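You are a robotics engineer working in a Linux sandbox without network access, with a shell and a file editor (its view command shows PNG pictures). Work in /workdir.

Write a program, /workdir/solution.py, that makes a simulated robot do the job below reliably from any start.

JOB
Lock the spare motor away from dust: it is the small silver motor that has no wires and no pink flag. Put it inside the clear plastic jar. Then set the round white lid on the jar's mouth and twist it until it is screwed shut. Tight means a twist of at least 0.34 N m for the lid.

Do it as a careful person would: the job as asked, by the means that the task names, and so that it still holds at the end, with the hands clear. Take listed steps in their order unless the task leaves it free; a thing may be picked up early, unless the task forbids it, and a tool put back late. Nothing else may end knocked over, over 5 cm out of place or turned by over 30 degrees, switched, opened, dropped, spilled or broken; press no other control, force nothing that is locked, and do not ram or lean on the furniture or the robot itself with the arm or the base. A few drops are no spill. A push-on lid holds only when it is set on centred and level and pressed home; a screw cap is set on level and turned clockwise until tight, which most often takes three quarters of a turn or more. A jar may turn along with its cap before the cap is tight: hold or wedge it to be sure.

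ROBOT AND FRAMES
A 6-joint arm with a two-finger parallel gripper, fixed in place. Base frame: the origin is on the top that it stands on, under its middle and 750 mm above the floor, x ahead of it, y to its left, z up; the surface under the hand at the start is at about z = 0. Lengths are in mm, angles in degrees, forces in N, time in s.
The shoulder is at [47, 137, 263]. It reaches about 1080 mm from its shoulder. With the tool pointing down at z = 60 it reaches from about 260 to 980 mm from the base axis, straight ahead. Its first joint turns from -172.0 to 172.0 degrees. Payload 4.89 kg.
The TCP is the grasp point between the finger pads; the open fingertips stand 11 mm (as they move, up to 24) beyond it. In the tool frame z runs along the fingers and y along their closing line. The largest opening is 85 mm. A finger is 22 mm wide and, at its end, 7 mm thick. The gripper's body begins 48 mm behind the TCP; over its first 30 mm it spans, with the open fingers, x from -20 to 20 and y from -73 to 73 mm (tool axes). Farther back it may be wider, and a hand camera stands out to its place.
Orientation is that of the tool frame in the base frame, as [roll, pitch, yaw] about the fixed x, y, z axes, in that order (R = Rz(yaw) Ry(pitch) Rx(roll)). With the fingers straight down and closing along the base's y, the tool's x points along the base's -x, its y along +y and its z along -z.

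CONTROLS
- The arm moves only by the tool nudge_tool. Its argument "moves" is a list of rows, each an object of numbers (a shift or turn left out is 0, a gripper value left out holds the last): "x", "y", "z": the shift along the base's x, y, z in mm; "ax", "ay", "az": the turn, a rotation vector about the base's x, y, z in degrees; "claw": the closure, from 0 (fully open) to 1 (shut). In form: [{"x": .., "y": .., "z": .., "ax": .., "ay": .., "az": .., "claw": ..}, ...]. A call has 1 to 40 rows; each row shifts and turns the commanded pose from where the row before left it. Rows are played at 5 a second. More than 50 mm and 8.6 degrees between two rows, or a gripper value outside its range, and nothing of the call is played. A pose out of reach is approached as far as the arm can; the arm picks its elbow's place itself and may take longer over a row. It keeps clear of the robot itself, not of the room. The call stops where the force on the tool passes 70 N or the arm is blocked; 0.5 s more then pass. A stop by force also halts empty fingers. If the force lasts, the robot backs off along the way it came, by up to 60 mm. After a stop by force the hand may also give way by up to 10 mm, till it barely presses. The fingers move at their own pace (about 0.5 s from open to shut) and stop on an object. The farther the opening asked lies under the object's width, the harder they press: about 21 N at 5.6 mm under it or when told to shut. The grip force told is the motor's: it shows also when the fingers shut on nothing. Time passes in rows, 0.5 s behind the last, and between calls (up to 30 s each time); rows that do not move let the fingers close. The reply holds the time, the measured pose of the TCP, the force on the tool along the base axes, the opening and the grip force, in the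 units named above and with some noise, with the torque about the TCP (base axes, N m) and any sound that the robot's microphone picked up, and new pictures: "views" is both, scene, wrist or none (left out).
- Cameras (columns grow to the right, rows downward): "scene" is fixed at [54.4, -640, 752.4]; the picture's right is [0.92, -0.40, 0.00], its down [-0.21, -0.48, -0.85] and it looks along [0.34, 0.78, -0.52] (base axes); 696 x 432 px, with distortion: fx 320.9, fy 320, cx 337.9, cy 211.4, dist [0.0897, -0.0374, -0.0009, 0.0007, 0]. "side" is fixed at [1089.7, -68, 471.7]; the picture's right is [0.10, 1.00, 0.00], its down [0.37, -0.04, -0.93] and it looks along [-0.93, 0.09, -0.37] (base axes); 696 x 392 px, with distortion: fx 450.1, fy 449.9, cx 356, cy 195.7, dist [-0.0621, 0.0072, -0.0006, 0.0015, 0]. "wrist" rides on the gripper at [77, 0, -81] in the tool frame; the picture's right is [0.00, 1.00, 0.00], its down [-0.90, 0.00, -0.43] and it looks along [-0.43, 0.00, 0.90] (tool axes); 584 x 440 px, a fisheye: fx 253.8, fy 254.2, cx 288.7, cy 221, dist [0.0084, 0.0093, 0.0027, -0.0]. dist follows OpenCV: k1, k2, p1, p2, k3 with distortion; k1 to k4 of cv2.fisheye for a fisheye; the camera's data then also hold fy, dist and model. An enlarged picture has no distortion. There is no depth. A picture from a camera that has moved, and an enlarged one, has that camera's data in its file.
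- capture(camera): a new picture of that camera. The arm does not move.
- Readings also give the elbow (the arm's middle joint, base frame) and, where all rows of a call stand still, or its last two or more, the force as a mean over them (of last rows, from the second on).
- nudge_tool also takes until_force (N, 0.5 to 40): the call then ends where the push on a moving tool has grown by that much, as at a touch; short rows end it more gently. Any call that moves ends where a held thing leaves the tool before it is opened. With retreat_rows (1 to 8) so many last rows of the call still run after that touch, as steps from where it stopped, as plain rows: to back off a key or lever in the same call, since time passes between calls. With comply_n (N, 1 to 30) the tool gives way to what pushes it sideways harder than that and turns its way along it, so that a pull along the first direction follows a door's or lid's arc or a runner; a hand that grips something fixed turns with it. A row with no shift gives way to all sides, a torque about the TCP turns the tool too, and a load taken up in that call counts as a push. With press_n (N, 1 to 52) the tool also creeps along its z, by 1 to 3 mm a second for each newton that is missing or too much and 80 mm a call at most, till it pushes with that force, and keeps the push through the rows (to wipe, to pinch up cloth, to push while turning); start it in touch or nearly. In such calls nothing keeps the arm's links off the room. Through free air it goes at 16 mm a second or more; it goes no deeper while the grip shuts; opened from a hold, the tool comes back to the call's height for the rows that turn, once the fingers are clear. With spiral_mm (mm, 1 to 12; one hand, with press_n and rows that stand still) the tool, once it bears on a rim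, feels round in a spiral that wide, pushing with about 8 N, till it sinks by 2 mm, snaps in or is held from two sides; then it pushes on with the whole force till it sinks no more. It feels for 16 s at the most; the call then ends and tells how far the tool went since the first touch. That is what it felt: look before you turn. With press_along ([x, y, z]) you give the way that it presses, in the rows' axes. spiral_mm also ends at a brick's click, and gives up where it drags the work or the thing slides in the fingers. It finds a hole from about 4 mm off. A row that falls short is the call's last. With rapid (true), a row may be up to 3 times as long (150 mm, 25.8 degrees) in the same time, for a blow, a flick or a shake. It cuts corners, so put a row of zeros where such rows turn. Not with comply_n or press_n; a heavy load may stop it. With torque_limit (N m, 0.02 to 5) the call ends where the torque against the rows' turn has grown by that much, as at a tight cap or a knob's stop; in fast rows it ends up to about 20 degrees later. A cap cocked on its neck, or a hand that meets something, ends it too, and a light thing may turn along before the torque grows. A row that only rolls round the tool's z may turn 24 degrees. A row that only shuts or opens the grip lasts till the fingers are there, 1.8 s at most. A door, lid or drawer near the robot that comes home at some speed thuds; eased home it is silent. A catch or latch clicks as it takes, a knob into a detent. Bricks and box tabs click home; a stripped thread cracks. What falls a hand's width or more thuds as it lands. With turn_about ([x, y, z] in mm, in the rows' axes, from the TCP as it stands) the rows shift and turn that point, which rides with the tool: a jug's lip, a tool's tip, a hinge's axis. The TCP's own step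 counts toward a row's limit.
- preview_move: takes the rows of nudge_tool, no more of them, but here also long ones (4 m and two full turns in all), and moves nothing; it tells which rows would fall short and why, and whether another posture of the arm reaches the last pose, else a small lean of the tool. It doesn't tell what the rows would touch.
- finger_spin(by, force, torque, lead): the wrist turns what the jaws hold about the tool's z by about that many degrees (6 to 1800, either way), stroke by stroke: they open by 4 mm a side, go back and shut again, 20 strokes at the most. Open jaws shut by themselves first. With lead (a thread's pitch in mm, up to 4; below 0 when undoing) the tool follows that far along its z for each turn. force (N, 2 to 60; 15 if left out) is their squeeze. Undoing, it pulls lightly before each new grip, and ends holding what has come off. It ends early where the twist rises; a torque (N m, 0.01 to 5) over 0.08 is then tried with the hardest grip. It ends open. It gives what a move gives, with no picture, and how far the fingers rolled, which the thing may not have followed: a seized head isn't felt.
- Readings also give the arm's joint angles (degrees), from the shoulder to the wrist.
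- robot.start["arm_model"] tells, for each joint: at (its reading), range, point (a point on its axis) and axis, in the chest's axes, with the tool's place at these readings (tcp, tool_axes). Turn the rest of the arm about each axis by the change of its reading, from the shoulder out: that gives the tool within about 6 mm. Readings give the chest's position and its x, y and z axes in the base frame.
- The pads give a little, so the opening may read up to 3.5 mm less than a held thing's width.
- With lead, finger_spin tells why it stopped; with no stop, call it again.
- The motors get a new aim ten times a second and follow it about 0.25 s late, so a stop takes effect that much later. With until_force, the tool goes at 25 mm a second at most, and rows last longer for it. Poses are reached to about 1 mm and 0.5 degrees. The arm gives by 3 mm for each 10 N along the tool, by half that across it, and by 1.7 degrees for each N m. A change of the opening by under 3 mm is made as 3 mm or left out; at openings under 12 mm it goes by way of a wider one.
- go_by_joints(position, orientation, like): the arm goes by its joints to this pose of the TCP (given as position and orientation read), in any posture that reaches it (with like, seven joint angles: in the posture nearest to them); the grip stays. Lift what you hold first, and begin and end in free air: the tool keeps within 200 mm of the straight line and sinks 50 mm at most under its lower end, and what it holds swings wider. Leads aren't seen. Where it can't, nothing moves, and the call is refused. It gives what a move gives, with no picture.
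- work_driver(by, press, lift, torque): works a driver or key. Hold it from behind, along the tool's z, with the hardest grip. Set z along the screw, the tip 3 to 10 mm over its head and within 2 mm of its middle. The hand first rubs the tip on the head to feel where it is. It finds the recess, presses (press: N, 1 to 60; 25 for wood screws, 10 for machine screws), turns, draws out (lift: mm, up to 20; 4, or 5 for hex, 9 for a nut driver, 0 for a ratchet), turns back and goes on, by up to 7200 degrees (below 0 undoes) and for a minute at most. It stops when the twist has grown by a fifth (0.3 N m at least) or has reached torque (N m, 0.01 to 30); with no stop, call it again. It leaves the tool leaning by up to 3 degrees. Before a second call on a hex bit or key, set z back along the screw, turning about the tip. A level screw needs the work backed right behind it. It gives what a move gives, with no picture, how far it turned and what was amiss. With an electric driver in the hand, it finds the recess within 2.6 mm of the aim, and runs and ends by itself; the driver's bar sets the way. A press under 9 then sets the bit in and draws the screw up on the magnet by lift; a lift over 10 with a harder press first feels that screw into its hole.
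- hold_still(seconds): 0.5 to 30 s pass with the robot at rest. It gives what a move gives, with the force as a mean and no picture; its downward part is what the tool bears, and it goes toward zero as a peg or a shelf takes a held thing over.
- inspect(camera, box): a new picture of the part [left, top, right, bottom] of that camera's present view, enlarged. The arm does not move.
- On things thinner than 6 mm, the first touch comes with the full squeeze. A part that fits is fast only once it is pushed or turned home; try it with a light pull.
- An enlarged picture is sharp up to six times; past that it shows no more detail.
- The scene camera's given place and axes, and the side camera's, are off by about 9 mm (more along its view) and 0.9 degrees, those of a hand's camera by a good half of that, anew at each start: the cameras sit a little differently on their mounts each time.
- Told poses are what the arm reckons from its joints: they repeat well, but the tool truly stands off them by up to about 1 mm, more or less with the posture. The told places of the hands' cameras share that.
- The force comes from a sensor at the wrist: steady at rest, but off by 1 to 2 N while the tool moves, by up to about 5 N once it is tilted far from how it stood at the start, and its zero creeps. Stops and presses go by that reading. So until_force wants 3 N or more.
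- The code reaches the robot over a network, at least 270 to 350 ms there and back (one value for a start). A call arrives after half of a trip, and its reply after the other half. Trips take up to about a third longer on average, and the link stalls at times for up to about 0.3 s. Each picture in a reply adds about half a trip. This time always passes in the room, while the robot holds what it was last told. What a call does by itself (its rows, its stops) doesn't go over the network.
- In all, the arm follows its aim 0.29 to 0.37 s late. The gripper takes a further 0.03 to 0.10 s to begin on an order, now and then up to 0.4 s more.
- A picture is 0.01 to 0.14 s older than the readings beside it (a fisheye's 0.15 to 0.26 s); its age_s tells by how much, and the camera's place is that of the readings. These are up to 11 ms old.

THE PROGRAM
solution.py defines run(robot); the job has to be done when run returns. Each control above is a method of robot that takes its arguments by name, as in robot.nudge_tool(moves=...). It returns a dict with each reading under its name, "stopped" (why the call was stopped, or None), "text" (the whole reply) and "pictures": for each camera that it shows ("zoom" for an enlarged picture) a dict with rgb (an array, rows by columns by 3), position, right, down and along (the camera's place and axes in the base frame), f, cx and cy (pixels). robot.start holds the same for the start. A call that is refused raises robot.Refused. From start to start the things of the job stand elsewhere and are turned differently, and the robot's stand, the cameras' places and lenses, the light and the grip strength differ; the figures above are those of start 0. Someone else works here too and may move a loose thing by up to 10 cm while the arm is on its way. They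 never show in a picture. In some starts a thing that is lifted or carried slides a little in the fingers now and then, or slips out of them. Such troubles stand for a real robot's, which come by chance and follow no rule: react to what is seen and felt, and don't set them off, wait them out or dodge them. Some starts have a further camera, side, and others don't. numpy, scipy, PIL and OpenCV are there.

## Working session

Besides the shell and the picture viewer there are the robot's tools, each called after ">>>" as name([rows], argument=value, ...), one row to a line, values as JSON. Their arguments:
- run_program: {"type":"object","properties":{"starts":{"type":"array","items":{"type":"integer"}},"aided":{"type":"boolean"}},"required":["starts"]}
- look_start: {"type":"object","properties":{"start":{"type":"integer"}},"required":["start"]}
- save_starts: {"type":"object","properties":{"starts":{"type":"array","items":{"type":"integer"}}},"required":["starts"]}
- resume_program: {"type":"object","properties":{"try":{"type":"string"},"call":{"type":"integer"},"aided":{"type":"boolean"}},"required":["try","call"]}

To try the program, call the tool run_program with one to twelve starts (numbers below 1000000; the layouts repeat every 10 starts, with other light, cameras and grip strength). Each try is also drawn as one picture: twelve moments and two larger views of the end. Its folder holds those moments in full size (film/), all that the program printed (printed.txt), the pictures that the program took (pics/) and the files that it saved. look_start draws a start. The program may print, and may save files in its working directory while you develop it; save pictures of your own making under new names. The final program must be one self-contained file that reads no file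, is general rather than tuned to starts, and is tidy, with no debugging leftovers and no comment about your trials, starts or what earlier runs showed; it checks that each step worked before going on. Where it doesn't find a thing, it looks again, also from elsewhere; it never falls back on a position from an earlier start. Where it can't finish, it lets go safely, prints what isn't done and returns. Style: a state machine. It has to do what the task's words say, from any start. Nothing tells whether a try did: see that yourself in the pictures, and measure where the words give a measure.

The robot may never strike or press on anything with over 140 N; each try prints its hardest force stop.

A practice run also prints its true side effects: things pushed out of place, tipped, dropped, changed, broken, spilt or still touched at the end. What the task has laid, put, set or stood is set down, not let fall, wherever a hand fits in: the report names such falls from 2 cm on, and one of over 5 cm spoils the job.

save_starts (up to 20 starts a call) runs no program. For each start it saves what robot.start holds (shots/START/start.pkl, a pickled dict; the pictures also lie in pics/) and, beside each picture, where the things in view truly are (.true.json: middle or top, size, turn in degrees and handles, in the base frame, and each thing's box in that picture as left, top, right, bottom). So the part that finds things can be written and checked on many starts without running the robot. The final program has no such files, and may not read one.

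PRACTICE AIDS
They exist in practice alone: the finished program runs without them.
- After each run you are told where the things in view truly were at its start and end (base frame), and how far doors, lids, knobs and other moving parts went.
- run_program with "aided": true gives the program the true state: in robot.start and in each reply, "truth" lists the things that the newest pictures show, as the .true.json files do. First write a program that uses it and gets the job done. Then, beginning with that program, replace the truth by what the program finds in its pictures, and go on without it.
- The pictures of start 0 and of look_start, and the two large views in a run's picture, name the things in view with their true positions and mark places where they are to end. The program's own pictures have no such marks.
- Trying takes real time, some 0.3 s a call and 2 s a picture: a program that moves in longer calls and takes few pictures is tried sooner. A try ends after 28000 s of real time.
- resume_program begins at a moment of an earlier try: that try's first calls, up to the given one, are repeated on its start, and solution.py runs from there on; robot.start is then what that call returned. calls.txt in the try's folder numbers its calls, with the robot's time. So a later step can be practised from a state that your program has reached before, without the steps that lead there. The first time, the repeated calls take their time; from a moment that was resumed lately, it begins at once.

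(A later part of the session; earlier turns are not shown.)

```bash
cd /workdir && cp dev/final_c.py solution.py && md5sum solution.py && wc solution.py && ls && ls dev && cat dev/sum.py
```

```text
c387490d1b00af5dcffd50d8eb068a17  solution.py
  891  4633 41261 solution.py
dev
pics
runs
shots
solution.py
start0
v
base.py
build.sh
carry_lid.py
collect.py
drop_lid.py
drop_motor.py
final_a.py
final_b.py
final_c.py
from_lid.py
hand.py
job.py
lengthwise.py
log.py
mont.py
motor.py
moved.py
near_jar.py
off.py
old
place_motor.py
probe.py
reach.py
reach2.py
slips.py
spy.py
sum.py
t1.py
t10.py
t11.py
t12.py
t13.py
t14.py
t15.py
t16.py
t2.py
t20.py
t21.py
t22.py
t3.py
t4.py
t5.py
t6.py
t7.py
t8.py
t9.py
vision.py
import sys,glob,re,pickle,os
for d in sorted(glob.glob(f'runs/{sys.argv[1]}_start*'),key=lambda s:int(s.split('start')[1])):
    out=[]
    for l in open(d+'/log.txt'):
        l=l.rstrip()
        if l.startswith('## state:'): out.append(''.join(w[:3] for w in l.split()[2:]))
        elif l.startswith('##'):
            if 'FINAL' in l: continue
            l=re.sub(r'stopped in row \d+: the (\w+).*',r'\1',l[3:]); l=re.sub(r'(\d\.\d\d)\d+',r'\1',l); l=re.sub(r' +',' ',l); out.append('['+l[:110]+']')
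        elif 'stopped' in l and 'asked' not in l or '|' in l: out.append('<'+l.split()[0]+' '+re.sub(r'.*?stopped in row \d+: ','',l[l.find('j6')+9:])[:40]+'>')
    rel=[]
    for f in sorted(glob.glob(d+'/d*.pkl')):
        if any(k in f for k in ('run_down','tighten','check_lid')):
            T=pickle.load(open(f,'rb'))['truth']
            if 'lid' in T and 'parts jar' in T:
                k=(f.split('_',2)[-1][:3],(T['parts jar']['yaw']-T['lid']['yaw']))
                rel.append((k[0],k[1],T['parts jar']['yaw']))
    rr=[]
    for k,a,j in rel:
        t=f"{k}:{(a-rel[0][1]+10)%360-10:.0f}/{(j-rel[0][2]+180)%360-180:.0f}"
        if t not in rr: rr.append(t)
    print(d[5:],' '.join(out).replace('cal finthi picmot putmot chemot piclid setlid','..'),'|',' '.join(rr))
```

```bash
cd /workdir && cat solution.py | head -520
```

```text
"""Put the spare motor into the jar, set the lid on and screw it tight.

The job is a state machine (class Job). Everything is found with the hand's camera, which is first
calibrated on the lid. Lengths are in mm, angles in degrees, forces in N and torques in N m.
"""
from collections import Counter

import cv2
import numpy as np
from scipy.optimize import least_squares
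from scipy.spatial.transform import Rotation

# The things; heights are over the bench.
MOTOR_WIDTH, MOTOR_HEIGHT, MOTOR_LENGTH = 20.0, 15.0, 37.0
JAR_RADIUS, JAR_FLOOR, NECK_WIDTH = 40.0, 4.5, 61.0
RING_RADIUS, RING_HEIGHT = 32.35, 83.4
LID_RADIUS, LID_HEIGHT = 33.7, 15.0
LID_TOP_SET_ON, LID_TOP_SHUT = 104.4, 101.5
THREAD_PITCH, THREAD_TURN = 4.0, 240.0

# The robot.
FULL_OPENING = 85.0
CAMERA_BACK = 77.0
FINGERTIP_SLOPE = 0.1
WRIST_RANGE = 168.0
NEAREST_UPRIGHT, NEAREST_JAR, NEAR_TILT = 350.0, 331.0, 24.0
SINK_PER_NEWTON = 0.3

# The way of working.
TRAVEL_HEIGHT = 150.0
SURVEYS = (((470, -50, 380), 0), ((420, -260, 330), -30), ((450, 170, 330), 20), ((680, -80, 380), 0))
MOTOR_GRIP_HEIGHT, JAR_GRIP_HEIGHT = 26.0, 103.0
MOTOR_RELEASE_HEIGHTS = (72.0, 110.0)
LID_GRIP_RISE = 4.5
MOST_LID_SLIDE, MOST_LID_LEAN = 7.0, 4.0
OVERTURN_TILTS = (65.0, -54.0)
RUN_PRESS, SEAT_TORQUE = 16.0, 0.11
TIGHTEN_PRESS, TIGHTEN_TURN, TIGHTEN_TORQUE = 56.0, 36.0, 0.44
TIGHTEN_TILT, TIGHTEN_OPENING = 76.0, 48.0
TIGHTEN_CONTACT = np.array([-11.0, 0.0, 21.5])
MOST_VISITS = 10

UP = np.array([0.0, 0.0, 1.0])


def unit(degrees):
    angle = np.radians(degrees)
    return np.stack([np.cos(angle), np.sin(angle), np.zeros_like(angle)], -1)


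def bearing(way):
    return float(np.degrees(np.arctan2(way[1], way[0])))


def at_height(point, height):
    return np.array([point[0], point[1], height], float)


def apart(a, b):
    return float(np.hypot(a[0] - b[0], a[1] - b[1]))


def nearest(angle, to):
    return to + (angle - to + 180) % 360 - 180


def peaks(score, spacing, count):
    score = np.nan_to_num(score, nan=-1.0).astype(np.float32)
    highest = cv2.dilate(score, np.ones((2 * spacing + 1,) * 2, np.uint8))
    found = np.argwhere((score >= highest) & (score > 0))
    return [tuple(index) for index in found[np.argsort(-score[tuple(found.T)])][:count]]


class View:
    """A picture and its camera; `error` is the camera's shift and turn on its mount."""

    def __init__(self, picture, error):
        self.picture = picture
        self.colour = np.log(picture["rgb"].astype(np.float32) + 8.0)
        self.grey = self.colour.mean(axis=2)
        self.remount(error)

    def remount(self, error):
        told = np.array([self.picture[key] for key in ("right", "down", "along")], float)
        self.eye = self.picture["position"] + error[:3] @ told
        self.axes = Rotation.from_rotvec(error[3:], degrees=True).as_matrix() @ told
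        return self

    def project(self, points):
        lens = self.picture
        x, y, z = np.moveaxis((points - self.eye) @ self.axes.T, -1, 0)
        if lens.get("model") == "fisheye":
            off_axis = np.hypot(x, y) + 1e-9
            angle = np.arctan2(off_axis, z)
            gain = angle * np.polyval([*lens["dist"][3::-1], 1], angle ** 2) / off_axis
        else:
            gain = 1 / np.maximum(z, 1e-3)
        return np.stack([lens["f"] * gain * x + lens["cx"], lens.get("fy", lens["f"]) * gain * y + lens["cy"]], -1)

    def among_fingers(self, points):
        """Which points are seen so low in the picture that the fingers may hide a part of what is there."""
        _, down, along = np.moveaxis((points - self.eye) @ self.axes.T, -1, 0)
        return down > FINGERTIP_SLOPE * along

    def sample(self, image, points):
        """The image's values where a grid of points is seen; NaN outside the picture."""
        pixels = np.clip(self.project(points), -1e4, 1e4).astype(np.float32)
        return cv2.remap(image, pixels, None, cv2.INTER_LINEAR, borderValue=(np.nan,) * 3)

    def top_view(self, centre, half, step):
        """The brightness of the level plane through `centre` as seen from above, and each pixel's place."""
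        ticks = np.arange(-half, half + step / 2, step)
        x, y = np.meshgrid(ticks, ticks, indexing="ij")
        points = np.stack([x, y, 0 * x], -1) + centre
        coarseness = step * self.picture["f"] / np.linalg.norm(centre - self.eye)
        image = cv2.GaussianBlur(self.grey, None, 0.4 * coarseness) if coarseness > 1.5 else self.grey
        return self.sample(image, points), points


def shifted(image, offset, margin):
    """The image without its margin, moved by `offset` pixels."""
    i, j = np.rint(offset[:2]).astype(int) + margin
    size = len(image) - 2 * margin
    return image[i:i + size, j:j + size]


class Circle:
    """A thing that is known by a level circle; `place` is where its centre was last seen."""

    zoom = 62.0

    def __init__(self):
        self.place = None
        self.outline = None

    def candidates(self, view, centre, reach, count):
        step = 1.0 if reach < 150 else 1.5
        margin = int(44 / step)
        top, points = view.top_view(at_height(centre, self.height), reach + margin * step, step)
        ways = unit(np.arange(0, 360, 7.5))
        score = 0.0
        for way in ways:
            vote = self.vote(lambda out: shifted(top, (self.radius + out) * way / step, margin))
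            score = score + np.nan_to_num(np.clip(vote, -0.25, 1)) / len(ways)
        score = cv2.GaussianBlur(score, None, 1.0)
        return [points[i + margin, j + margin] for i, j in peaks(score, int(20 / step), count)]

    def trace(self, view, centre, radius, band):
        """The points of the circle that are seen within `band` of the given one."""
        step = 0.1
        radii = radius + np.arange(-band - 4, band + 4, step)
        ways = unit(np.arange(360.0))
        rays = view.sample(view.grey, centre + ways[:, None] * radii[None, :, None])
        response, contrast = self.respond(np.exp(rays.reshape(-1, 3, len(radii)).mean(axis=1)), step)
        inside = np.flatnonzero(np.abs(radii - radius) <= band)
        best = inside[np.argmax(np.nan_to_num(response[:, inside], nan=-1e3), axis=1)]
        seen = (contrast[np.arange(len(best)), best] > 0.08) & (best > inside[0]) & (best < inside[-1])
        return (centre + ways[1::3] * radii[best, None])[seen]

    def fit(self, view, guess):
        """The centre and radius of the circle near `guess` and on its level, and the points that lie on it."""
        circle = np.array([*guess[:2], self.radius])
        for band in (5.0, 2.5, 1.2):
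            points = self.trace(view, at_height(circle, guess[2]), circle[2], band)
            if len(points) < 12:
                return guess, self.radius, points

            def misfit(c):
                return np.append(np.linalg.norm(points[:, :2] - c[:2], axis=1) - c[2], 0.02 * (c[2] - self.radius))

            circle = least_squares(misfit, circle, loss="cauchy", f_scale=band / 5).x
        return at_height(circle, guess[2]), circle[2], points[np.abs(misfit(circle)[:-1]) < 0.5]

    def measure(self, view, guess):
        """Note the place if enough of a circle of the right size is seen near `guess`."""
        for candidate in self.candidates(view, guess, 25, 1):
            centre, radius, outline = self.fit(view, candidate)
            if len(outline) >= 60 and abs(radius - self.radius) < 4.5:
                self.place, self.outline = centre, outline
                return True
        return False


class Lid(Circle):
    """The lid, known by the edge of its white top."""

    name, radius, height = "lid", LID_RADIUS, LID_HEIGHT

    @staticmethod
    def vote(brightness):
        return (np.minimum(brightness(-3), brightness(-12) + 0.2) - brightness(3.5)) / 0.5

    @staticmethod
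    def respond(rays, step):
        rays = cv2.GaussianBlur(rays, (0, 1), 0.2 / step)
        inner, outer = (np.roll(rays, round(out / step), axis=1) for out in (0.4, -0.4))
        return inner - outer, 1 - outer / inner

    def is_upturned(self, view):
        """Whether a shaded wall shows just inside the edge."""
        rings = np.multiply.outer([self.radius - 1.4, self.radius - 3.5], unit(np.arange(0, 360, 5)))
        rim, wall = view.sample(view.grey, self.place + rings)
        return np.nanmedian(rim - wall) > 0.15

    def pose(self, view, guess):
        """The centre and the lean of the top when it is somewhere over or under `guess`; None if it is not seen."""
        fits = [self.fit(view, guess + rise * UP) for rise in range(-6, 19, 4)]
        centre, radius, _ = max(fits, key=lambda fit: len(fit[2]))
        centre = view.eye + (centre - view.eye) * self.radius / radius
        lean = np.zeros(2)
        for band in (3.0, 1.5):
            rays = self.trace(view, centre, self.radius, band) - view.eye

            def misfit(pose):
                normal = np.append(pose[3:], 1.0)
                points = view.eye + rays * ((pose[:3] - view.eye) @ normal / (rays @ normal))[:, None]
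                return np.append(np.linalg.norm(points - pose[:3], axis=1) - self.radius, 8 * pose[3:])

            best = least_squares(misfit, [*centre, *lean], loss="cauchy", f_scale=0.25, x_scale=[1, 1, 1, 0.03, 0.03])
            centre, lean = best.x[:3], best.x[3:]
        if np.sum(np.abs(best.fun) < 0.5) < 60:
            return None
        return centre, np.degrees(np.arctan(np.linalg.norm(lean)))

    @staticmethod
    def sits_on_jar(pose):
        """Whether the top is as low as it is with the lid over the jar's neck."""
        return pose is not None and LID_TOP_SHUT - 2.5 < pose[0][2] < LID_TOP_SET_ON + 3


class Jar(Circle):
    """The clear jar, known by the white ring round its neck."""

    name, radius, height = "jar", RING_RADIUS, RING_HEIGHT

    @staticmethod
    def vote(brightness):
        return (brightness(0) - np.maximum(brightness(-4.5), brightness(4.5))) / 0.2

    @staticmethod
    def respond(rays, step):
        rays = cv2.GaussianBlur(rays, (0, 1), 0.8 / step)
        inner, outer = (np.roll(rays, round(out / step), axis=1) for out in (3.2, -3.2))
        return rays - (inner + outer) / 2, 1 - np.maximum(inner, outer) / rays

    def is_empty(self, view):
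        """Whether nothing bright lies on the floor, as seen through the mouth."""
        top, points = view.top_view(at_height(self.place, JAR_FLOOR + 10), 36, 1.0)
        floor = np.linalg.norm(points[..., :2] - self.place[:2], axis=-1) < 36
        bright = np.uint8(floor & (top > np.nanpercentile(top[floor], 75) + 0.28))
        return cv2.morphologyEx(bright, cv2.MORPH_OPEN, np.ones((3, 3))).sum() < 100


class Motor:
    """The spare motor; `place` is the middle of its flat top and `yaw` the way that its shaft points."""

    name, height, zoom = "spare motor", MOTOR_HEIGHT, 55.0
    BENCH, SIDE, TOP, CAP, SHAFT = PARTS = range(1, 6)

    def __init__(self):
        self.place = None
        self.yaw = 0.0

    def candidates(self, view, centre, reach, count):
        """Small bright things with bare bench round them."""
        step, margin = 1.5, 20
        top, points = view.top_view(at_height(centre, self.height - 4), reach + margin * step, step)
        core = shifted(cv2.GaussianBlur(top, None, 4 / step), np.zeros(2), margin)
        soft = cv2.GaussianBlur(top, None, 2 / step)
        around = np.array([shifted(soft, 23 * way / step, margin) for way in unit(np.arange(0, 360, 22.5))])
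        score = core - around.mean(axis=0) - 2 * around.std(axis=0)
        score[shifted(view.among_fingers(points), np.zeros(2), margin)] = 0
        return [points[i + margin, j + margin] + 4 * UP for i, j in peaks(score, int(18 / step), count)]

    def stencil(self, eye, yaw, step, half):
        """Labels of the motor's parts and the bench round it, as seen from `eye` on the level of its top."""
        circle = 10 * unit(np.arange(0, 360, 15))[:, :2]
        section = np.clip(circle, [-10, -7.5], [10, 7.5])
        parts = [(self.CAP, -14.5, -12.5, 0.5 * section), (self.CAP, -12.5, -7.5, section),
                 (self.SIDE, -7.5, 12.5, section), (self.SHAFT, 12.5, 22.5, 0.1 * circle)]
        along = eye @ unit(yaw)
        parts.sort(key=lambda part: -abs(np.clip(along, part[1], part[2]) - along))
        parts.append((self.TOP, -7.2, 11.8, [(-6.4, 7.5), (6.4, 7.5)]))
        labels = np.zeros((2 * half + 1,) * 2, np.uint8)
        axes = np.array([unit(yaw), unit(yaw + 90), UP])
        for label, start, end, outline in parts:
            corners = np.array([[x, y, z - 7.5] for x in (start, end) for y, z in outline]) @ axes
            seen = eye + (corners - eye) * eye[2] / (eye[2] - corners[:, 2:])
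            hull = cv2.convexHull(np.rint((seen[:, 1::-1] / step + half) * 16).astype(np.int32))
            cv2.fillConvexPoly(labels, hull, label, shift=4)
        gap = cv2.distanceTransform((labels == 0).astype(np.uint8), cv2.DIST_L2, 3) * step
        labels[(labels == 0) & (gap < 6)] = self.BENCH
        return labels

    def match(self, view, centre, reach, yaws, step):
        """The share of the picture's variance that the stencil explains at best, with that place and yaw."""
        half = int(38 / step)
        top, points = view.top_view(centre, reach + half * step, step)
        top = np.maximum(np.nan_to_num(top - np.nanmedian(top)), -0.15)
        best = (-1.0, centre, 0.0)
        for yaw in yaws:
            labels = self.stencil(view.eye - centre, yaw, step, half)
            masks = np.float32([labels == part for part in self.PARTS])
            area = masks.sum(axis=(1, 2))[:, None, None] + 1e-3
            mean = np.array([cv2.matchTemplate(top, mask, cv2.TM_CCORR) for mask in masks]) / area
            overall = (mean * area).sum(axis=0) / area.sum()
            variance = cv2.matchTemplate(top ** 2, masks.sum(axis=0), cv2.TM_CCORR) / area.sum() - overall ** 2
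            explained = (area * (mean - overall) ** 2).sum(axis=0) / area.sum()
            cap_is_white = np.clip((mean[self.CAP - 1] - mean[self.BENCH - 1]) / 0.3, 0, 1)
            score = cap_is_white * explained / (variance + 0.005)
            i, j = np.unravel_index(np.argmax(score), score.shape)
            if score[i, j] > best[0]:
                best = (float(score[i, j]), points[i + half, j + half], float(yaw))
        return best

    def fit(self, view, guess, reach):
        _, place, yaw = self.match(view, guess, reach, np.arange(0, 360, 10), 1.0)
        return self.match(view, place, 4.0, yaw + np.add.outer([0, 180], np.arange(-8, 9, 2)).ravel(), 0.4)

    @staticmethod
    def has_flag(view, place):
        """Whether a small pink patch lies at the motor."""
        half = 45
        _, points = view.top_view(place - 6 * UP, half, 1.0)
        colour = view.sample(view.colour, points)
        red, green, blue = np.moveaxis(np.nan_to_num(colour - np.nanmedian(colour, axis=(0, 1))), -1, 0)
        pink = np.uint8((red - green > 0.08) & (blue - green > -0.04) & (green > 0.3))
        _, _, stats, middles = cv2.connectedComponentsWithStats(cv2.morphologyEx(pink, cv2.MORPH_OPEN, np.ones((3, 3))))
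        areas = stats[1:, cv2.CC_STAT_AREA]
        return bool(np.any((areas > 20) & (areas < 150) & (np.linalg.norm(middles[1:] - half, axis=1) < 30)))

    def measure(self, view, guess):
        """Note the place if a motor with no flag is seen near `guess`."""
        score, place, yaw = self.fit(view, at_height(guess, self.height), 20)
        as_before = self.place is not None and apart(place, self.place) < 4 and abs(unit(yaw) @ unit(self.yaw)) > 0.99
        if score < (0.4 if as_before else 0.66) or self.has_flag(view, place):
            return False
        self.place, self.yaw = place, yaw
        return True


def fit_mount(sightings, centre, radius):
    """The camera's error on its mount, from one level circle seen from several poses, and the worst misfit."""
    rays = [(outline - view.eye) @ view.axes.T for view, outline in sightings]

    def misfits(guess):
        for (view, _), ray in zip(sightings, rays):
            ray = ray @ view.remount(guess[:6]).axes
            outline = view.eye + ray * (centre[2] - view.eye[2]) / ray[:, 2:]
            yield np.linalg.norm(outline[:, :2] - guess[6:], axis=1) - radius

    usual = np.array([5, 5, 10, 0.7, 0.7, 0.7])
    best = least_squares(lambda guess: np.concatenate([*misfits(guess), guess[:6] / usual]),
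                         [0] * 6 + [*centre[:2]], loss="soft_l1", f_scale=0.5).x
    return best[:6], max(np.median(np.abs(misfit)) for misfit in misfits(best))


def attitude(yaw, tilt=0.0):
    """The tool pointing down, leant by `tilt` about its closing line and turned by `yaw`."""
    return Rotation.from_euler("yz", [180 + tilt, yaw], degrees=True)


def arm_heading(position):
    """The yaw at which the wrist's last joint is in the middle of its range, over this position."""
    radius = max(np.hypot(*position[:2]), 200.0)
    return bearing(position) - np.degrees(np.arcsin(135 / radius))


class Slipped(Exception):
    """What the hand held has left its fingers."""


class Hand:
    """The arm, its gripper and its camera."""

    def __init__(self, robot):
        self.robot = robot
        self.note(robot.start)
        self.lens = dict(robot.start["pictures"]["wrist"])
        self.camera_axes = {key: self.rotation.inv().apply(self.lens[key]) for key in ("right", "down", "along")}
        self.camera_place = self.rotation.inv().apply(self.lens["position"] - self.position)
        self.mount_error = np.zeros(6)
        self.held_width = None

    def note(self, reading):
        self.position = np.array(reading["position"], float)
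        self.rotation = Rotation.from_euler("xyz", reading["orientation"], degrees=True)
        self.opening = reading["opening"]
        self.support = reading["contact_force"][2]
        self.stopped = reading["stopped"]
        joints = reading["joint angles"]
        closing_line, pointing = self.rotation.apply([[0, 1, 0], [0, 0, 1]])
        self.yaw = nearest(np.degrees(np.arctan2(-closing_line[0], closing_line[1])), joints[0] - joints[-1])
        self.tilt = np.degrees(np.arctan2(-pointing @ unit(self.yaw), -pointing[2]))

    def play(self, rows, **options):
        """Play the rows; True if they ran to their end."""
        for first in range(0, len(rows), 40):
            self.note(self.robot.nudge_tool(moves=rows[first:first + 40], **options))
            if self.held_width is not None and abs(self.opening - self.held_width) > 4:
                self.held_width = None
                raise Slipped
            if self.stopped:
                return False
        return True

    def move(self, position, yaw=None, tilt=0.0, step=45.0, **options):
        """Go there along a straight line; True on arrival with nothing in the way."""
        yaw = self.yaw if yaw is None else yaw
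        shift = np.asarray(position, float) - self.position
        amiss = (attitude(self.yaw, self.tilt).inv() * self.rotation).as_rotvec()
        swing = np.hypot(yaw - self.yaw, tilt - self.tilt) + np.degrees(np.linalg.norm(amiss))
        count = int(max(np.linalg.norm(shift) / step, swing / 8.4)) + 1
        rows, before = [], self.rotation
        for share in np.arange(1, count + 1) / count:
            after = attitude(self.yaw + share * (yaw - self.yaw), self.tilt + share * (tilt - self.tilt))
            after = after * Rotation.from_rotvec(amiss * (1 - share))
            turn = (after * before.inv()).as_rotvec(degrees=True)
            rows.append(dict(zip(("x", "y", "z", "ax", "ay", "az"), map(float, [*shift / count, *turn]))))
            before = after
        return self.play(rows + ([] if options else [{}]), **options) and np.linalg.norm(position - self.position) < 5

    def rise(self, height=TRAVEL_HEIGHT):
        """Go straight up; True once the hand is at least that high."""
        for _ in range(3):
            if self.position[2] < height - 3:
                self.move(at_height(self.position, height), tilt=self.tilt, step=30)
        return self.position[2] >= height - 3

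    def travel(self, position, yaw, tilt=0.0):
        """Go there over everything on the bench, and sink with care; True on arrival."""
        if (apart(position, self.position) > 45 or abs(yaw - self.yaw) > 20) and not self.rise():
            return False
        level = max(position[2], min(self.position[2], TRAVEL_HEIGHT))
        if not self.move(at_height(position, level), yaw, tilt):
            return False
        if level > position[2] + 3:
            return not self.feel_down(position, force=8, step=5) and self.play([{}])
        return self.move(position, yaw, tilt)

    def feel_down(self, position, force=4.0, step=4.0):
        """Sink gently to the position; True if something stopped the hand on the way."""
        return not self.move(position, tilt=self.tilt, step=step, until_force=force)

    def feel_round(self):
        """Bear on a rim and search round it till what is held sinks in."""
        self.play([{}] * 3, press_n=8, spiral_mm=4)

    def press(self, force):
        """Press on what the tool touches; True once it does so with about this force."""
        for _ in range(5):
            missing = force - self.support
            if abs(missing) < 3.5:
                return True
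            depth = float(np.clip(0.8 * SINK_PER_NEWTON * missing, -8, 8))
            if not self.play([{"z": -depth / 4}] * 4 + [{}]):
                return False
        return abs(force - self.support) < 6

    def set_opening(self, width):
        self.held_width = None
        self.play([{"claw": float(np.clip(1 - width / FULL_OPENING, 0, 1))}, {}])

    def grip(self, least, most):
        """Shut the fingers; True if they stop on something between these widths, else they open again."""
        before = self.opening
        self.set_opening(0)
        if not least - 4 < self.opening < most + 4:
            self.set_opening(before)
            return False
        self.held_width = self.opening
        return True

    def look(self, target=None, half=None):
        """The camera's whole picture, or an enlarged one that spans `half` mm round `target`."""
        if target is not None:
            self.lens.update({key: self.rotation.apply(axis) for key, axis in self.camera_axes.items()},
                             position=self.position + self.rotation.apply(self.camera_place))
            whole = View(self.lens, self.mount_error)
            size = self.lens["f"] * half / np.linalg.norm(target - whole.eye)
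            corners = whole.project(target) + [[-size], [size]]
            box = np.clip(corners, 0, whole.grey.shape[::-1]).astype(int)
            if np.min(box[1] - box[0]) > 20:
                reply = self.robot.inspect(camera="wrist", box=box.ravel().tolist())
                return View(reply["pictures"]["zoom"], self.mount_error)
        return View(self.robot.capture(camera="wrist")["pictures"]["wrist"], self.mount_error)


class Job:
    """The state machine: each state is a method that returns the next state, or None at the end."""

    FAILINGS = ("the motor is not in the jar", "the lid is not on the jar", "the lid is not screwed tight")
    MOTOR_OUT, LID_OFF, LID_LOOSE, DONE = range(4)

    def __init__(self, robot):
        self.hand = Hand(robot)
        self.motor, self.jar, self.lid = Motor(), Jar(), Lid()
        self.progress = self.MOTOR_OUT
        self.picked_at = self.clear_place = self.jar_home = None
        self.picked_tilt = self.lid_turn = 0.0

    def run(self):
        visits = Counter()
        state = self.calibrate
        while state is not None and visits[self.give_up] < 3:
            if visits[state] >= MOST_VISITS or visits[self.give_up]:
                state = self.give_up
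            visits[state] += 1
            print("state:", state.__name__.replace("_", " "))
            try:
                state = state()
            except Slipped:
                state = self.put_back
            except (self.hand.robot.Refused, ValueError, cv2.error) as trouble:
                print("step failed:", trouble)
        undone = self.FAILINGS[self.progress:]
        print("not done: " + ", ".join(undone) if undone else "done")

    # Finding things
```

```bash
cd /workdir && sed -n 520,900p solution.py
```

```text
    def spot(self, thing, centre, reach):
        """Measure the thing if it shows within reach of the centre."""
        for guess in thing.candidates(self.hand.look(), centre, reach, 4):
            if thing.measure(self.hand.look(guess, thing.zoom), guess):
                return True
        return False

    def search(self, thing, confirm=lambda: True):
        """Look for the thing all over the bench, from one viewpoint after another."""
        for position, yaw in SURVEYS:
            position = np.array(position, float)
            if self.hand.travel(position, yaw) and self.spot(thing, position, 400) and confirm():
                return True
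        print("not found:", thing.name)
        return False

    def see(self, thing):
        """Measure the thing from where the hand is: at its last place, else wherever it shows near there."""
        return thing.measure(self.hand.look(thing.place, thing.zoom), thing.place) or self.spot(thing, thing.place, 160)

    def approach(self, thing, height, yaw, beyond=0.0):
        """Bring the hand over the thing, or so far beyond it; True if a look finds it where it was expected."""
        expected = thing.place
        arrived = self.hand.travel(at_height(expected + beyond * unit(yaw), height), yaw)
        return arrived and self.see(thing) and apart(thing.place, expected) < 5

    def locate(self, thing):
        """Find the thing and measure it with the camera straight above it."""
        def look_down():
            for _ in range(3):
                expected = thing.place
                if self.approach(thing, TRAVEL_HEIGHT, arm_heading(expected), CAMERA_BACK):
                    return True
                if thing.place is expected:
                    return False
            return False

        return (thing.place is not None and look_down()) or self.search(thing, look_down)

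    def reach_jar(self, height, yaw, beyond=0.0):
        """Bring the hand to the jar; where that is not found as expected, find it anew and return False."""
        expected = self.jar.place
        if self.approach(self.jar, height, yaw, beyond):
            return True
        if self.jar.place is expected:
            self.locate(self.jar)
        return False

    def locate_lid(self, height):
        self.lid.height = height
        self.lid.place = at_height(self.lid.place, height)
        return self.locate(self.lid)

    def locate_jar(self):
        """Find the jar, by its lid once that is on."""
        if self.progress < self.LID_LOOSE:
            return self.locate(self.jar)
        found = self.locate_lid(LID_TOP_SET_ON)
        self.jar.place = at_height(self.lid.place, RING_HEIGHT) if found else self.jar.place
        return found

    def jar_is_too_near(self):
        return np.hypot(*self.jar.place[:2]) < NEAREST_JAR

    def held_lid(self):
        """The centre of the held lid's top and its lean, or None."""
        guess = self.hand.position - LID_GRIP_RISE * UP
        return self.lid.pose(self.hand.look(guess, 55), guess)

    def held_lid_is_on(self, seat):
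        """Whether the held lid is over the jar's neck; if it is not seen, whether the hand is down at its seat."""
        pose = self.held_lid()
        return self.lid.sits_on_jar(pose) if pose else abs(self.hand.position[2] - seat[2]) < 5

    # Handling things

    def jar_gap(self, place, yaw, opening):
        """The room between the jar and a hand that reaches down to this place."""
        ahead, aside = np.array([unit(yaw), unit(yaw + 90)]) @ (self.jar.place - place)
        to_fingers = np.hypot(max(abs(ahead) - 20, 0), max(abs(aside) - 46 - opening / 3, 0))
        to_camera = np.hypot(ahead + CAMERA_BACK, aside) - 28
        return min(to_fingers, to_camera) - JAR_RADIUS

    def grip_yaw(self, place, yaws, opening):
        """Of these yaws, the handiest that keeps clear of the jar; None if there is none."""
        heading = arm_heading(place)
        clear = [nearest(yaw, heading) for yaw in yaws if self.jar_gap(place, yaw, opening) > 3]
        return min((yaw for yaw in clear if abs(yaw - heading) < WRIST_RANGE), key=lambda yaw: abs(yaw - heading),
                   default=None)

    def grasp(self, position, least, most):
        """Sink to the position and grip; True if something of about this width is held."""
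        hand = self.hand
        if hand.feel_down(position) or not hand.grip(least, most):
            hand.rise()
            return False
        self.picked_tilt = hand.tilt
        return True

    def set_down(self):
        """Lower whatever the fingers hold to the bench where it was picked up, let go and rise."""
        hand = self.hand
        if self.picked_at is not None and hand.opening > 6:
            hand.travel(at_height(self.picked_at, 60), arm_heading(self.picked_at), self.picked_tilt)
            hand.feel_down(at_height(hand.position, 10))
        self.picked_at = None
        hand.set_opening(hand.opening + 16)
        hand.rise()

    def slide_jar(self, to):
        """Take the jar by its top with the hand leaning, and slide it over the bench."""
        hand, place = self.hand, self.jar.place
        yaw = bearing(place)
        target = at_height(place + 4 * unit(yaw), JAR_GRIP_HEIGHT)
        hand.set_opening(FULL_OPENING)
        if hand.travel(target + 30 * UP, yaw, NEAR_TILT) and self.grasp(target, NECK_WIDTH, 2 * LID_RADIUS):
            hand.move(target + at_height(to - place, 0), yaw, NEAR_TILT, step=5, until_force=10)
            self.jar.place = place + at_height(hand.position - target, 0)
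            if self.progress >= self.LID_LOOSE:
                self.lid.place = self.jar.place
            hand.set_opening(FULL_OPENING)
        hand.rise()

    def resume(self):
        """The state that takes the job up where it stands."""
        if self.progress < self.DONE and self.jar_is_too_near():
            return self.draw_jar_out
        return (self.check_motor, self.pick_lid, self.run_down, self.check_lid)[self.progress]

    # States

    def calibrate(self):
        """Find how the camera sits on its mount, from the lid as seen with the hand turned all round."""
        hand, lid = self.hand, self.lid
        hand.set_opening(FULL_OPENING)
        if not self.search(lid):
            return self.calibrate
        heading, sightings = arm_heading(lid.place), []
        for turn, height, beyond in ((0, 230, CAMERA_BACK), (-110, 230, 0), (-110, 150, 0), (0, 150, 0), (110, 150, 0)):
            hand.travel(at_height(lid.place + beyond * unit(heading + turn), height), heading + turn)
            view = hand.look(lid.place, lid.zoom)
            if not lid.measure(view, lid.place):
                return self.calibrate
            sightings.append((view, lid.outline))
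        error, misfit = fit_mount(sightings, lid.place, lid.radius)
        if misfit > 0.5:
            return self.calibrate
        hand.mount_error = error
        return self.find_things

    def find_things(self):
        if not (self.search(self.motor) and self.locate(self.jar)):
            return self.find_things
        self.clear_place = self.motor.place
        return self.draw_jar_out if self.jar_is_too_near() else self.pick_motor

    def draw_jar_out(self):
        """Slide the jar from the arm's base out to where the upright hand reaches it."""
        if self.locate_jar() and self.jar_is_too_near():
            self.jar_home = self.jar.place if self.jar_home is None else self.jar_home
            self.slide_jar(NEAREST_UPRIGHT * unit(bearing(self.jar.place)))
        return self.resume()

    def pick_motor(self):
        """Grip the motor across its can; with the jar or the arm's own base in the way, grip it sideways on."""
        hand, motor, jar = self.hand, self.motor, self.jar
        if not self.locate(motor) or apart(motor.place, jar.place) < JAR_RADIUS:
            motor.place = None
            return self.check_motor
        opening, tilt = MOTOR_WIDTH + 16, 0.0
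        target = at_height(motor.place + 2 * unit(motor.yaw), MOTOR_GRIP_HEIGHT)
        yaw = self.grip_yaw(target, (motor.yaw, motor.yaw + 180), opening)
        if yaw is None:
            opening, yaw = MOTOR_LENGTH + 18, nearest(bearing(jar.place - motor.place), arm_heading(target))
            target += min(self.jar_gap(target, yaw, 0) - 2, 0) * unit(yaw)
        elif np.hypot(*target[:2]) < NEAREST_UPRIGHT:
            opening, yaw, tilt = MOTOR_LENGTH + 18, bearing(target), NEAR_TILT
            target += 8 * unit(yaw) + 2 * UP
        hand.set_opening(opening)
        if not (hand.travel(at_height(target, 65), yaw, tilt) and self.grasp(target, MOTOR_HEIGHT, MOTOR_LENGTH)):
            return self.pick_motor
        fits_mouth = hand.held_width < MOTOR_WIDTH + 4
        if not fits_mouth:
            motor.place = self.clear_place
        self.picked_at = motor.place
        hand.rise()
        return self.put_motor if fits_mouth else self.put_back

    def put_motor(self):
        """Reach into the jar till the fingers meet its mouth, and let go there."""
        hand, jar = self.hand, self.jar
        if self.jar_is_too_near():
            return self.put_back
        if not self.reach_jar(136, arm_heading(jar.place)):
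            return self.put_motor
        deepest, highest = MOTOR_RELEASE_HEIGHTS
        touched = hand.feel_down(at_height(jar.place, deepest))
        if not touched or hand.position[2] > highest:
            hand.rise()
            return self.put_back if touched else self.put_motor
        width = hand.held_width
        for _ in range(3):
            hand.play([{"z": 2.5}])
            hand.set_opening(width + 4)
            hand.set_opening(width - 6)
            if hand.opening < width - 4:
                self.picked_at = None
                hand.rise()
                return self.check_motor
        hand.grip(width, width)
        hand.rise()
        return self.put_back

    def check_motor(self):
        """Look down into the jar for the motor."""
        jar = self.jar
        if not self.locate(jar):
            return self.check_motor
        if jar.is_empty(self.hand.look(at_height(jar.place, JAR_FLOOR), 60)):
            return self.pick_motor
        self.progress = self.LID_OFF
        return self.pick_lid

    def pick_lid(self):
        hand, lid = self.hand, self.lid
        hand.set_opening(FULL_OPENING)
        if not self.locate_lid(LID_HEIGHT):
            return self.retake_lid
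        if lid.is_upturned(hand.look(lid.place, lid.zoom)):
            return self.turn_lid_over
        yaw = self.grip_yaw(lid.place, np.arange(0, 360, 10), FULL_OPENING)
        if yaw is None or not self.approach(lid, 55, yaw):
            return self.pick_lid
        if not self.grasp(lid.place + LID_GRIP_RISE * UP, 2 * LID_RADIUS, 2 * LID_RADIUS):
            return self.pick_lid
        self.picked_at = hand.position
        hand.rise()
        return self.set_lid

    def turn_lid_over(self):
        """Take an upturned lid from the side and stand it on its edge, leaning so that it settles top up."""
        hand, lid = self.hand, self.lid
        heading, (taking, leaving) = arm_heading(lid.place), OVERTURN_TILTS
        yaw = max(heading + 40, heading - 55, key=lambda yaw: apart(lid.place + 120 * unit(yaw), self.jar.place))
        target = lid.place + 6 * unit(yaw) + 4 * UP
        if hand.travel(at_height(target, 50), yaw, taking) and self.grasp(target, 2 * LID_RADIUS, 2 * LID_RADIUS):
            self.picked_at = target
            if not (hand.travel(at_height(target, 60), nearest(yaw + 180, heading), leaving)
                    and hand.feel_down(at_height(target, 20))):
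                return self.put_back
            self.picked_at = None
            hand.set_opening(FULL_OPENING)
        hand.rise()
        return self.pick_lid

    def retake_lid(self):
        """Look for a stray lid on the jar; unless it sits right there, take it back to the bench."""
        hand, lid = self.hand, self.lid
        on_bench, lid.place = lid.place, self.jar.place
        pose = self.locate_lid(LID_TOP_SET_ON + 4) and lid.pose(hand.look(lid.place, lid.zoom), lid.place - 6 * UP)
        if pose and lid.sits_on_jar(pose):
            self.progress = self.LID_LOOSE
            return self.run_down
        lid.place = on_bench
        if pose and hand.travel(at_height(pose[0], TRAVEL_HEIGHT), arm_heading(pose[0])):
            if self.grasp(pose[0] + (LID_GRIP_RISE + 3) * UP, 2 * LID_RADIUS, 2 * LID_RADIUS):
                self.picked_at = on_bench
                hand.rise()
                return self.put_back
        return self.pick_lid

    def set_lid(self):
        """Measure the jar and the held lid, and lower the one on the other."""
        hand, jar = self.hand, self.jar
        if self.jar_is_too_near():
            return self.put_back
        heading = arm_heading(jar.place)
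        yaw = np.clip(nearest(bearing(self.picked_at - jar.place), heading), heading - 90, heading + 90)
        if not self.reach_jar(134, yaw, 40):
            return self.set_lid
        pose = self.held_lid()
        if pose is None or pose[1] > MOST_LID_LEAN or pose[0][2] - hand.position[2] > MOST_LID_SLIDE - LID_GRIP_RISE:
            return self.put_back
        target = at_height(jar.place, LID_TOP_SET_ON) + hand.position - pose[0]
        hand.travel(target + 18 * UP, hand.yaw)
        touched = hand.feel_down(target - 10 * UP, step=2.5)
        if touched and not self.held_lid_is_on(target):
            hand.feel_round()
            touched = self.held_lid_is_on(target)
        if not touched:
            hand.rise()
            return self.set_lid
        self.lid.place, self.lid_turn, self.picked_at = jar.place, 0.0, None
        self.progress = self.LID_LOOSE
        hand.set_opening(FULL_OPENING)
        hand.rise()
        return self.run_down

    def put_back(self):
        """Empty the hand and start afresh."""
        self.set_down()
        return self.resume()

    def run_down(self):
        """Turn the lid clockwise down its thread, pressing so that the jar stays, until it seats."""
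        hand, lid = self.hand, self.lid
        hand.set_opening(FULL_OPENING)
        self.progress = self.LID_LOOSE
        if not self.locate_jar():
            self.progress = self.LID_OFF
            return self.pick_lid
        if self.jar_is_too_near():
            return self.draw_jar_out
        grip_height = LID_TOP_SET_ON + LID_GRIP_RISE
        if not self.approach(lid, 140, arm_heading(lid.place) + 150):
            return self.run_down
        if not self.grasp(at_height(lid.place, grip_height), 2 * LID_RADIUS, 2 * LID_RADIUS):
            return self.run_down
        hand.press(RUN_PRESS)
        start, step = hand.yaw, 8.0
        count = int((start - arm_heading(hand.position) + WRIST_RANGE) / step)
        ran_free = hand.play([{"az": -step, "z": -THREAD_PITCH * step / 360}] * count, torque_limit=SEAT_TORQUE)
        self.lid_turn += start - hand.yaw
        hand.set_opening(FULL_OPENING)
        hand.rise()
        return self.run_down if ran_free or self.lid_turn < THREAD_TURN - 10 else self.tighten

    def tighten(self):
        """Lay the fingers on the lid and press, so that the bench holds the jar; turn, then prove the torque."""
        hand, lid = self.hand, self.lid
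        hand.set_opening(TIGHTEN_OPENING)
        if not self.locate_lid(LID_TOP_SHUT):
            return self.run_down
        yaw = arm_heading(lid.place) + 25
        on_lid = lid.place - attitude(yaw, TIGHTEN_TILT).apply(TIGHTEN_CONTACT)
        hand.move(on_lid + 45 * UP, yaw, TIGHTEN_TILT)
        tight = False
        touched = hand.feel_down(on_lid - 4 * UP, force=6) and hand.position[2] < on_lid[2] + 6
        if touched and hand.press(TIGHTEN_PRESS) and self.twist(TIGHTEN_TURN) and hand.press(TIGHTEN_PRESS):
            hand.play([{}] * 5)
            tight = not self.twist(10, torque_limit=TIGHTEN_TORQUE)
        hand.rise(190)
        hand.move(at_height(lid.place + CAMERA_BACK * unit(yaw - 25), 200), yaw - 25)
        return self.check_lid if tight else self.tighten

    def twist(self, angle, **options):
        """Turn the fingers that lie on the lid clockwise about its axis; True if the whole turn was made."""
        pivot = self.hand.rotation.apply(TIGHTEN_CONTACT).tolist()
        return self.hand.play([{"az": -2.0}] * int(angle / 2), turn_about=pivot, **options)

    def check_lid(self):
        """See that the shut jar stands in its place, and leave the hand well clear of it."""
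        if not self.locate_jar():
            return self.run_down
        self.progress = self.DONE
        if self.jar_home is not None and apart(self.jar.place, self.jar_home) > 15:
            return self.return_jar
        self.hand.rise(250)
        return None

    def return_jar(self):
        self.slide_jar(self.jar_home)
        return self.check_lid

    def give_up(self):
        self.set_down()
        return None


def run(robot):
    Job(robot).run()
```

```bash
cd /workdir && ls runs | tail -30; ls runs/049_start225 runs/049_start225/pics runs/049_start227/pics; cat runs/049_start225/printed.txt; cat runs/049_start227/printed.txt
```

```text
043_start103
044_start3
045_start6
046_start0
046_start3
046_start7
047_start9
048_start110
048_start111
048_start112
048_start113
048_start114
048_start115
048_start116
048_start117
048_start118
048_start119
049_start220
049_start221
049_start222
049_start223
049_start224
049_start225
049_start226
049_start227
049_start228
049_start229
050_start222
051_start225
052_start221
runs/049_start225:
calls.txt
film
film.png
pics
printed.txt
solution.py

runs/049_start225/pics:
000_scene.json
000_scene.png
000_side.json
000_side.png
000_wrist.json
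000_wrist.png
005_wrist.json
005_wrist.png
006_zoom.json
006_zoom.png
010_zoom.json
010_zoom.png
014_zoom.json
014_zoom.png
017_zoom.json
017_zoom.png
021_zoom.json
021_zoom.png
025_zoom.json
025_zoom.png
029_wrist.json
029_wrist.png
030_zoom.json
030_zoom.png
033_wrist.json
033_wrist.png
034_zoom.json
034_zoom.png
038_zoom.json
038_zoom.png
042_zoom.json
042_zoom.png
057_zoom.json
057_zoom.png
067_zoom.json
067_zoom.png
068_zoom.json
068_zoom.png
073_zoom.json
073_zoom.png
074_zoom.json
074_zoom.png
080_zoom.json
080_zoom.png
088_zoom.json
088_zoom.png
089_zoom.json
089_zoom.png
103_zoom.json
103_zoom.png
104_zoom.json
104_zoom.png
109_zoom.json
109_zoom.png
117_zoom.json
117_zoom.png
118_zoom.json
118_zoom.png
123_zoom.json
123_zoom.png
130_zoom.json
130_zoom.png
135_zoom.json
135_zoom.png
147_zoom.json
147_zoom.png
162_zoom.json
162_zoom.png

runs/049_start227/pics:
000_scene.json
000_scene.png
000_side.json
000_side.png
000_wrist.json
000_wrist.png
005_wrist.json
005_wrist.png
006_zoom.json
006_zoom.png
010_zoom.json
010_zoom.png
014_zoom.json
014_zoom.png
017_zoom.json
017_zoom.png
021_zoom.json
021_zoom.png
025_zoom.json
025_zoom.png
029_wrist.json
029_wrist.png
030_zoom.json
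030_zoom.png
034_wrist.json
034_wrist.png
035_zoom.json
035_zoom.png
039_zoom.json
039_zoom.png
042_zoom.json
042_zoom.png
057_zoom.json
057_zoom.png
058_wrist.json
058_wrist.png
059_zoom.json
059_zoom.png
063_zoom.json
063_zoom.png
077_zoom.json
077_zoom.png
088_zoom.json
088_zoom.png
089_zoom.json
089_zoom.png
094_zoom.json
094_zoom.png
095_zoom.json
095_zoom.png
100_zoom.json
100_zoom.png
108_zoom.json
108_zoom.png
109_zoom.json
109_zoom.png
115_zoom.json
115_zoom.png
122_zoom.json
122_zoom.png
127_zoom.json
127_zoom.png
141_zoom.json
141_zoom.png
157_zoom.json
157_zoom.png
state: calibrate
state: find things
state: pick motor
state: put motor
state: check motor
state: pick lid
state: set lid
state: put back
state: pick lid
state: set lid
state: run down
state: tighten
state: check lid
done
state: calibrate
state: find things
state: pick motor
state: pick motor
state: put motor
state: check motor
state: pick lid
state: set lid
state: run down
state: tighten
state: check lid
done
```

```bash
cd /workdir && cat dev/mont.py; python3 - <<'E'
from PIL import Image
fs=['runs/049_start225/pics/088_zoom.png','runs/049_start225/pics/089_zoom.png','runs/049_start225/pics/118_zoom.png','runs/049_start227/pics/042_zoom.png','runs/049_start227/pics/057_zoom.png','runs/049_start227/pics/063_zoom.png']
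W=Image.new('RGB',(3*440,2*440))
for i,f in enumerate(fs):
    im=Image.open(f).convert('RGB'); im.thumbnail((440,440)); W.paste(im,((i%3)*440,(i//3)*440))
W.save('v/last_a.png')
E
sed -n 115,165p runs/049_start225/calls.txt | cut -c1-140; cat dev/probe.py; cat dev/build.sh
```

```text
import sys, cv2, numpy as np, pickle
def load(f):
    if f.endswith('.pkl'): return cv2.cvtColor(pickle.load(open(f,'rb'))['pic']['rgb'], cv2.COLOR_RGB2BGR)
    return cv2.imread(f)
def mont(ims, cols, size):
    out=[]
    for i in ims:
        s=size/max(i.shape[:2]); i=cv2.resize(i,None,fx=s,fy=s,interpolation=cv2.INTER_AREA if s<1 else cv2.INTER_CUBIC)
        out.append(i)
    h=max(i.shape[0] for i in out); w=max(i.shape[1] for i in out)
    out=[cv2.copyMakeBorder(i,0,h-i.shape[0],0,w-i.shape[1],0) for i in out]
    while len(out)%cols: out.append(np.zeros_like(out[0]))
    return np.vstack([np.hstack(out[i:i+cols]) for i in range(0,len(out),cols)])
if __name__=='__main__':
    cv2.imwrite(sys.argv[1], mont([load(f) for f in sys.argv[4:]], int(sys.argv[2]), int(sys.argv[3])))
115 203.7 s nudge_tool
116 205.2 s nudge_tool
117 206.7 s nudge_tool
118 210.4 s nudge_tool
119 211.7 s nudge_tool
120 212.1 s inspect
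121 215.4 s nudge_tool
122 219.0 s nudge_tool
123 220.9 s nudge_tool
124 222.8 s nudge_tool
125 224.7 s nudge_tool
126 229.8 s nudge_tool
127 231.8 s nudge_tool
128 232.9 s nudge_tool
129 234.7 s nudge_tool
130 237.8 s nudge_tool
131 239.3 s nudge_tool
132 240.6 s nudge_tool
133 241.0 s inspect
134 243.1 s nudge_tool


def run(robot):
    def truth():
        r = robot.capture(camera="wrist")
        return r, {t["name"]: t for t in r["truth"]}
    r, before = truth()
    robot.start["pictures"] = r["pictures"]
    hand = Hand(robot)
    place = at_height(before["lid"]["centre"], LID_TOP_SHUT)
    hand.set_opening(TIGHTEN_OPENING)
    yaw = arm_heading(place) + 25
    on_lid = place - attitude(yaw, TIGHTEN_TILT).apply(TIGHTEN_CONTACT)
    hand.move(on_lid + 45 * UP, yaw, TIGHTEN_TILT)
    hand.feel_down(on_lid - 4 * UP, force=6)
    hand.press(TIGHTEN_PRESS)
    zero = robot.hold_still(seconds=0.6)["wrist_torque"][2]
    pivot = hand.rotation.apply(TIGHTEN_CONTACT)
    torques = []
    for _ in range(12):
        r = robot.nudge_tool(moves=[{"az": -0.6}, {}, {}], turn_about=pivot.tolist())
        hand.note(r)
        torques.append(round(float(r["wrist_torque"][2] - np.cross(pivot / 1000, r["contact_force"])[2]), 2))
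        if abs(torques[-1]) >= 0.35:
            break
    hand.rise(190)
    hand.move(at_height(place + CAMERA_BACK * unit(yaw - 25), 200), yaw - 25)
    _, after = truth()
    print("PROBE zero", zero, "torques", torques, "lid-jar before", before["lid"]["yaw"] - before["parts jar"]["yaw"],
          "after", after["lid"]["yaw"] - after["parts jar"]["yaw"])
#!/bin/bash
# usage: build.sh part1 part2 ... -> solution.py
cd /workdir/dev; cat "$@" | grep -vE '^from (vision|motor|hand|job) import' > ../solution.py
```

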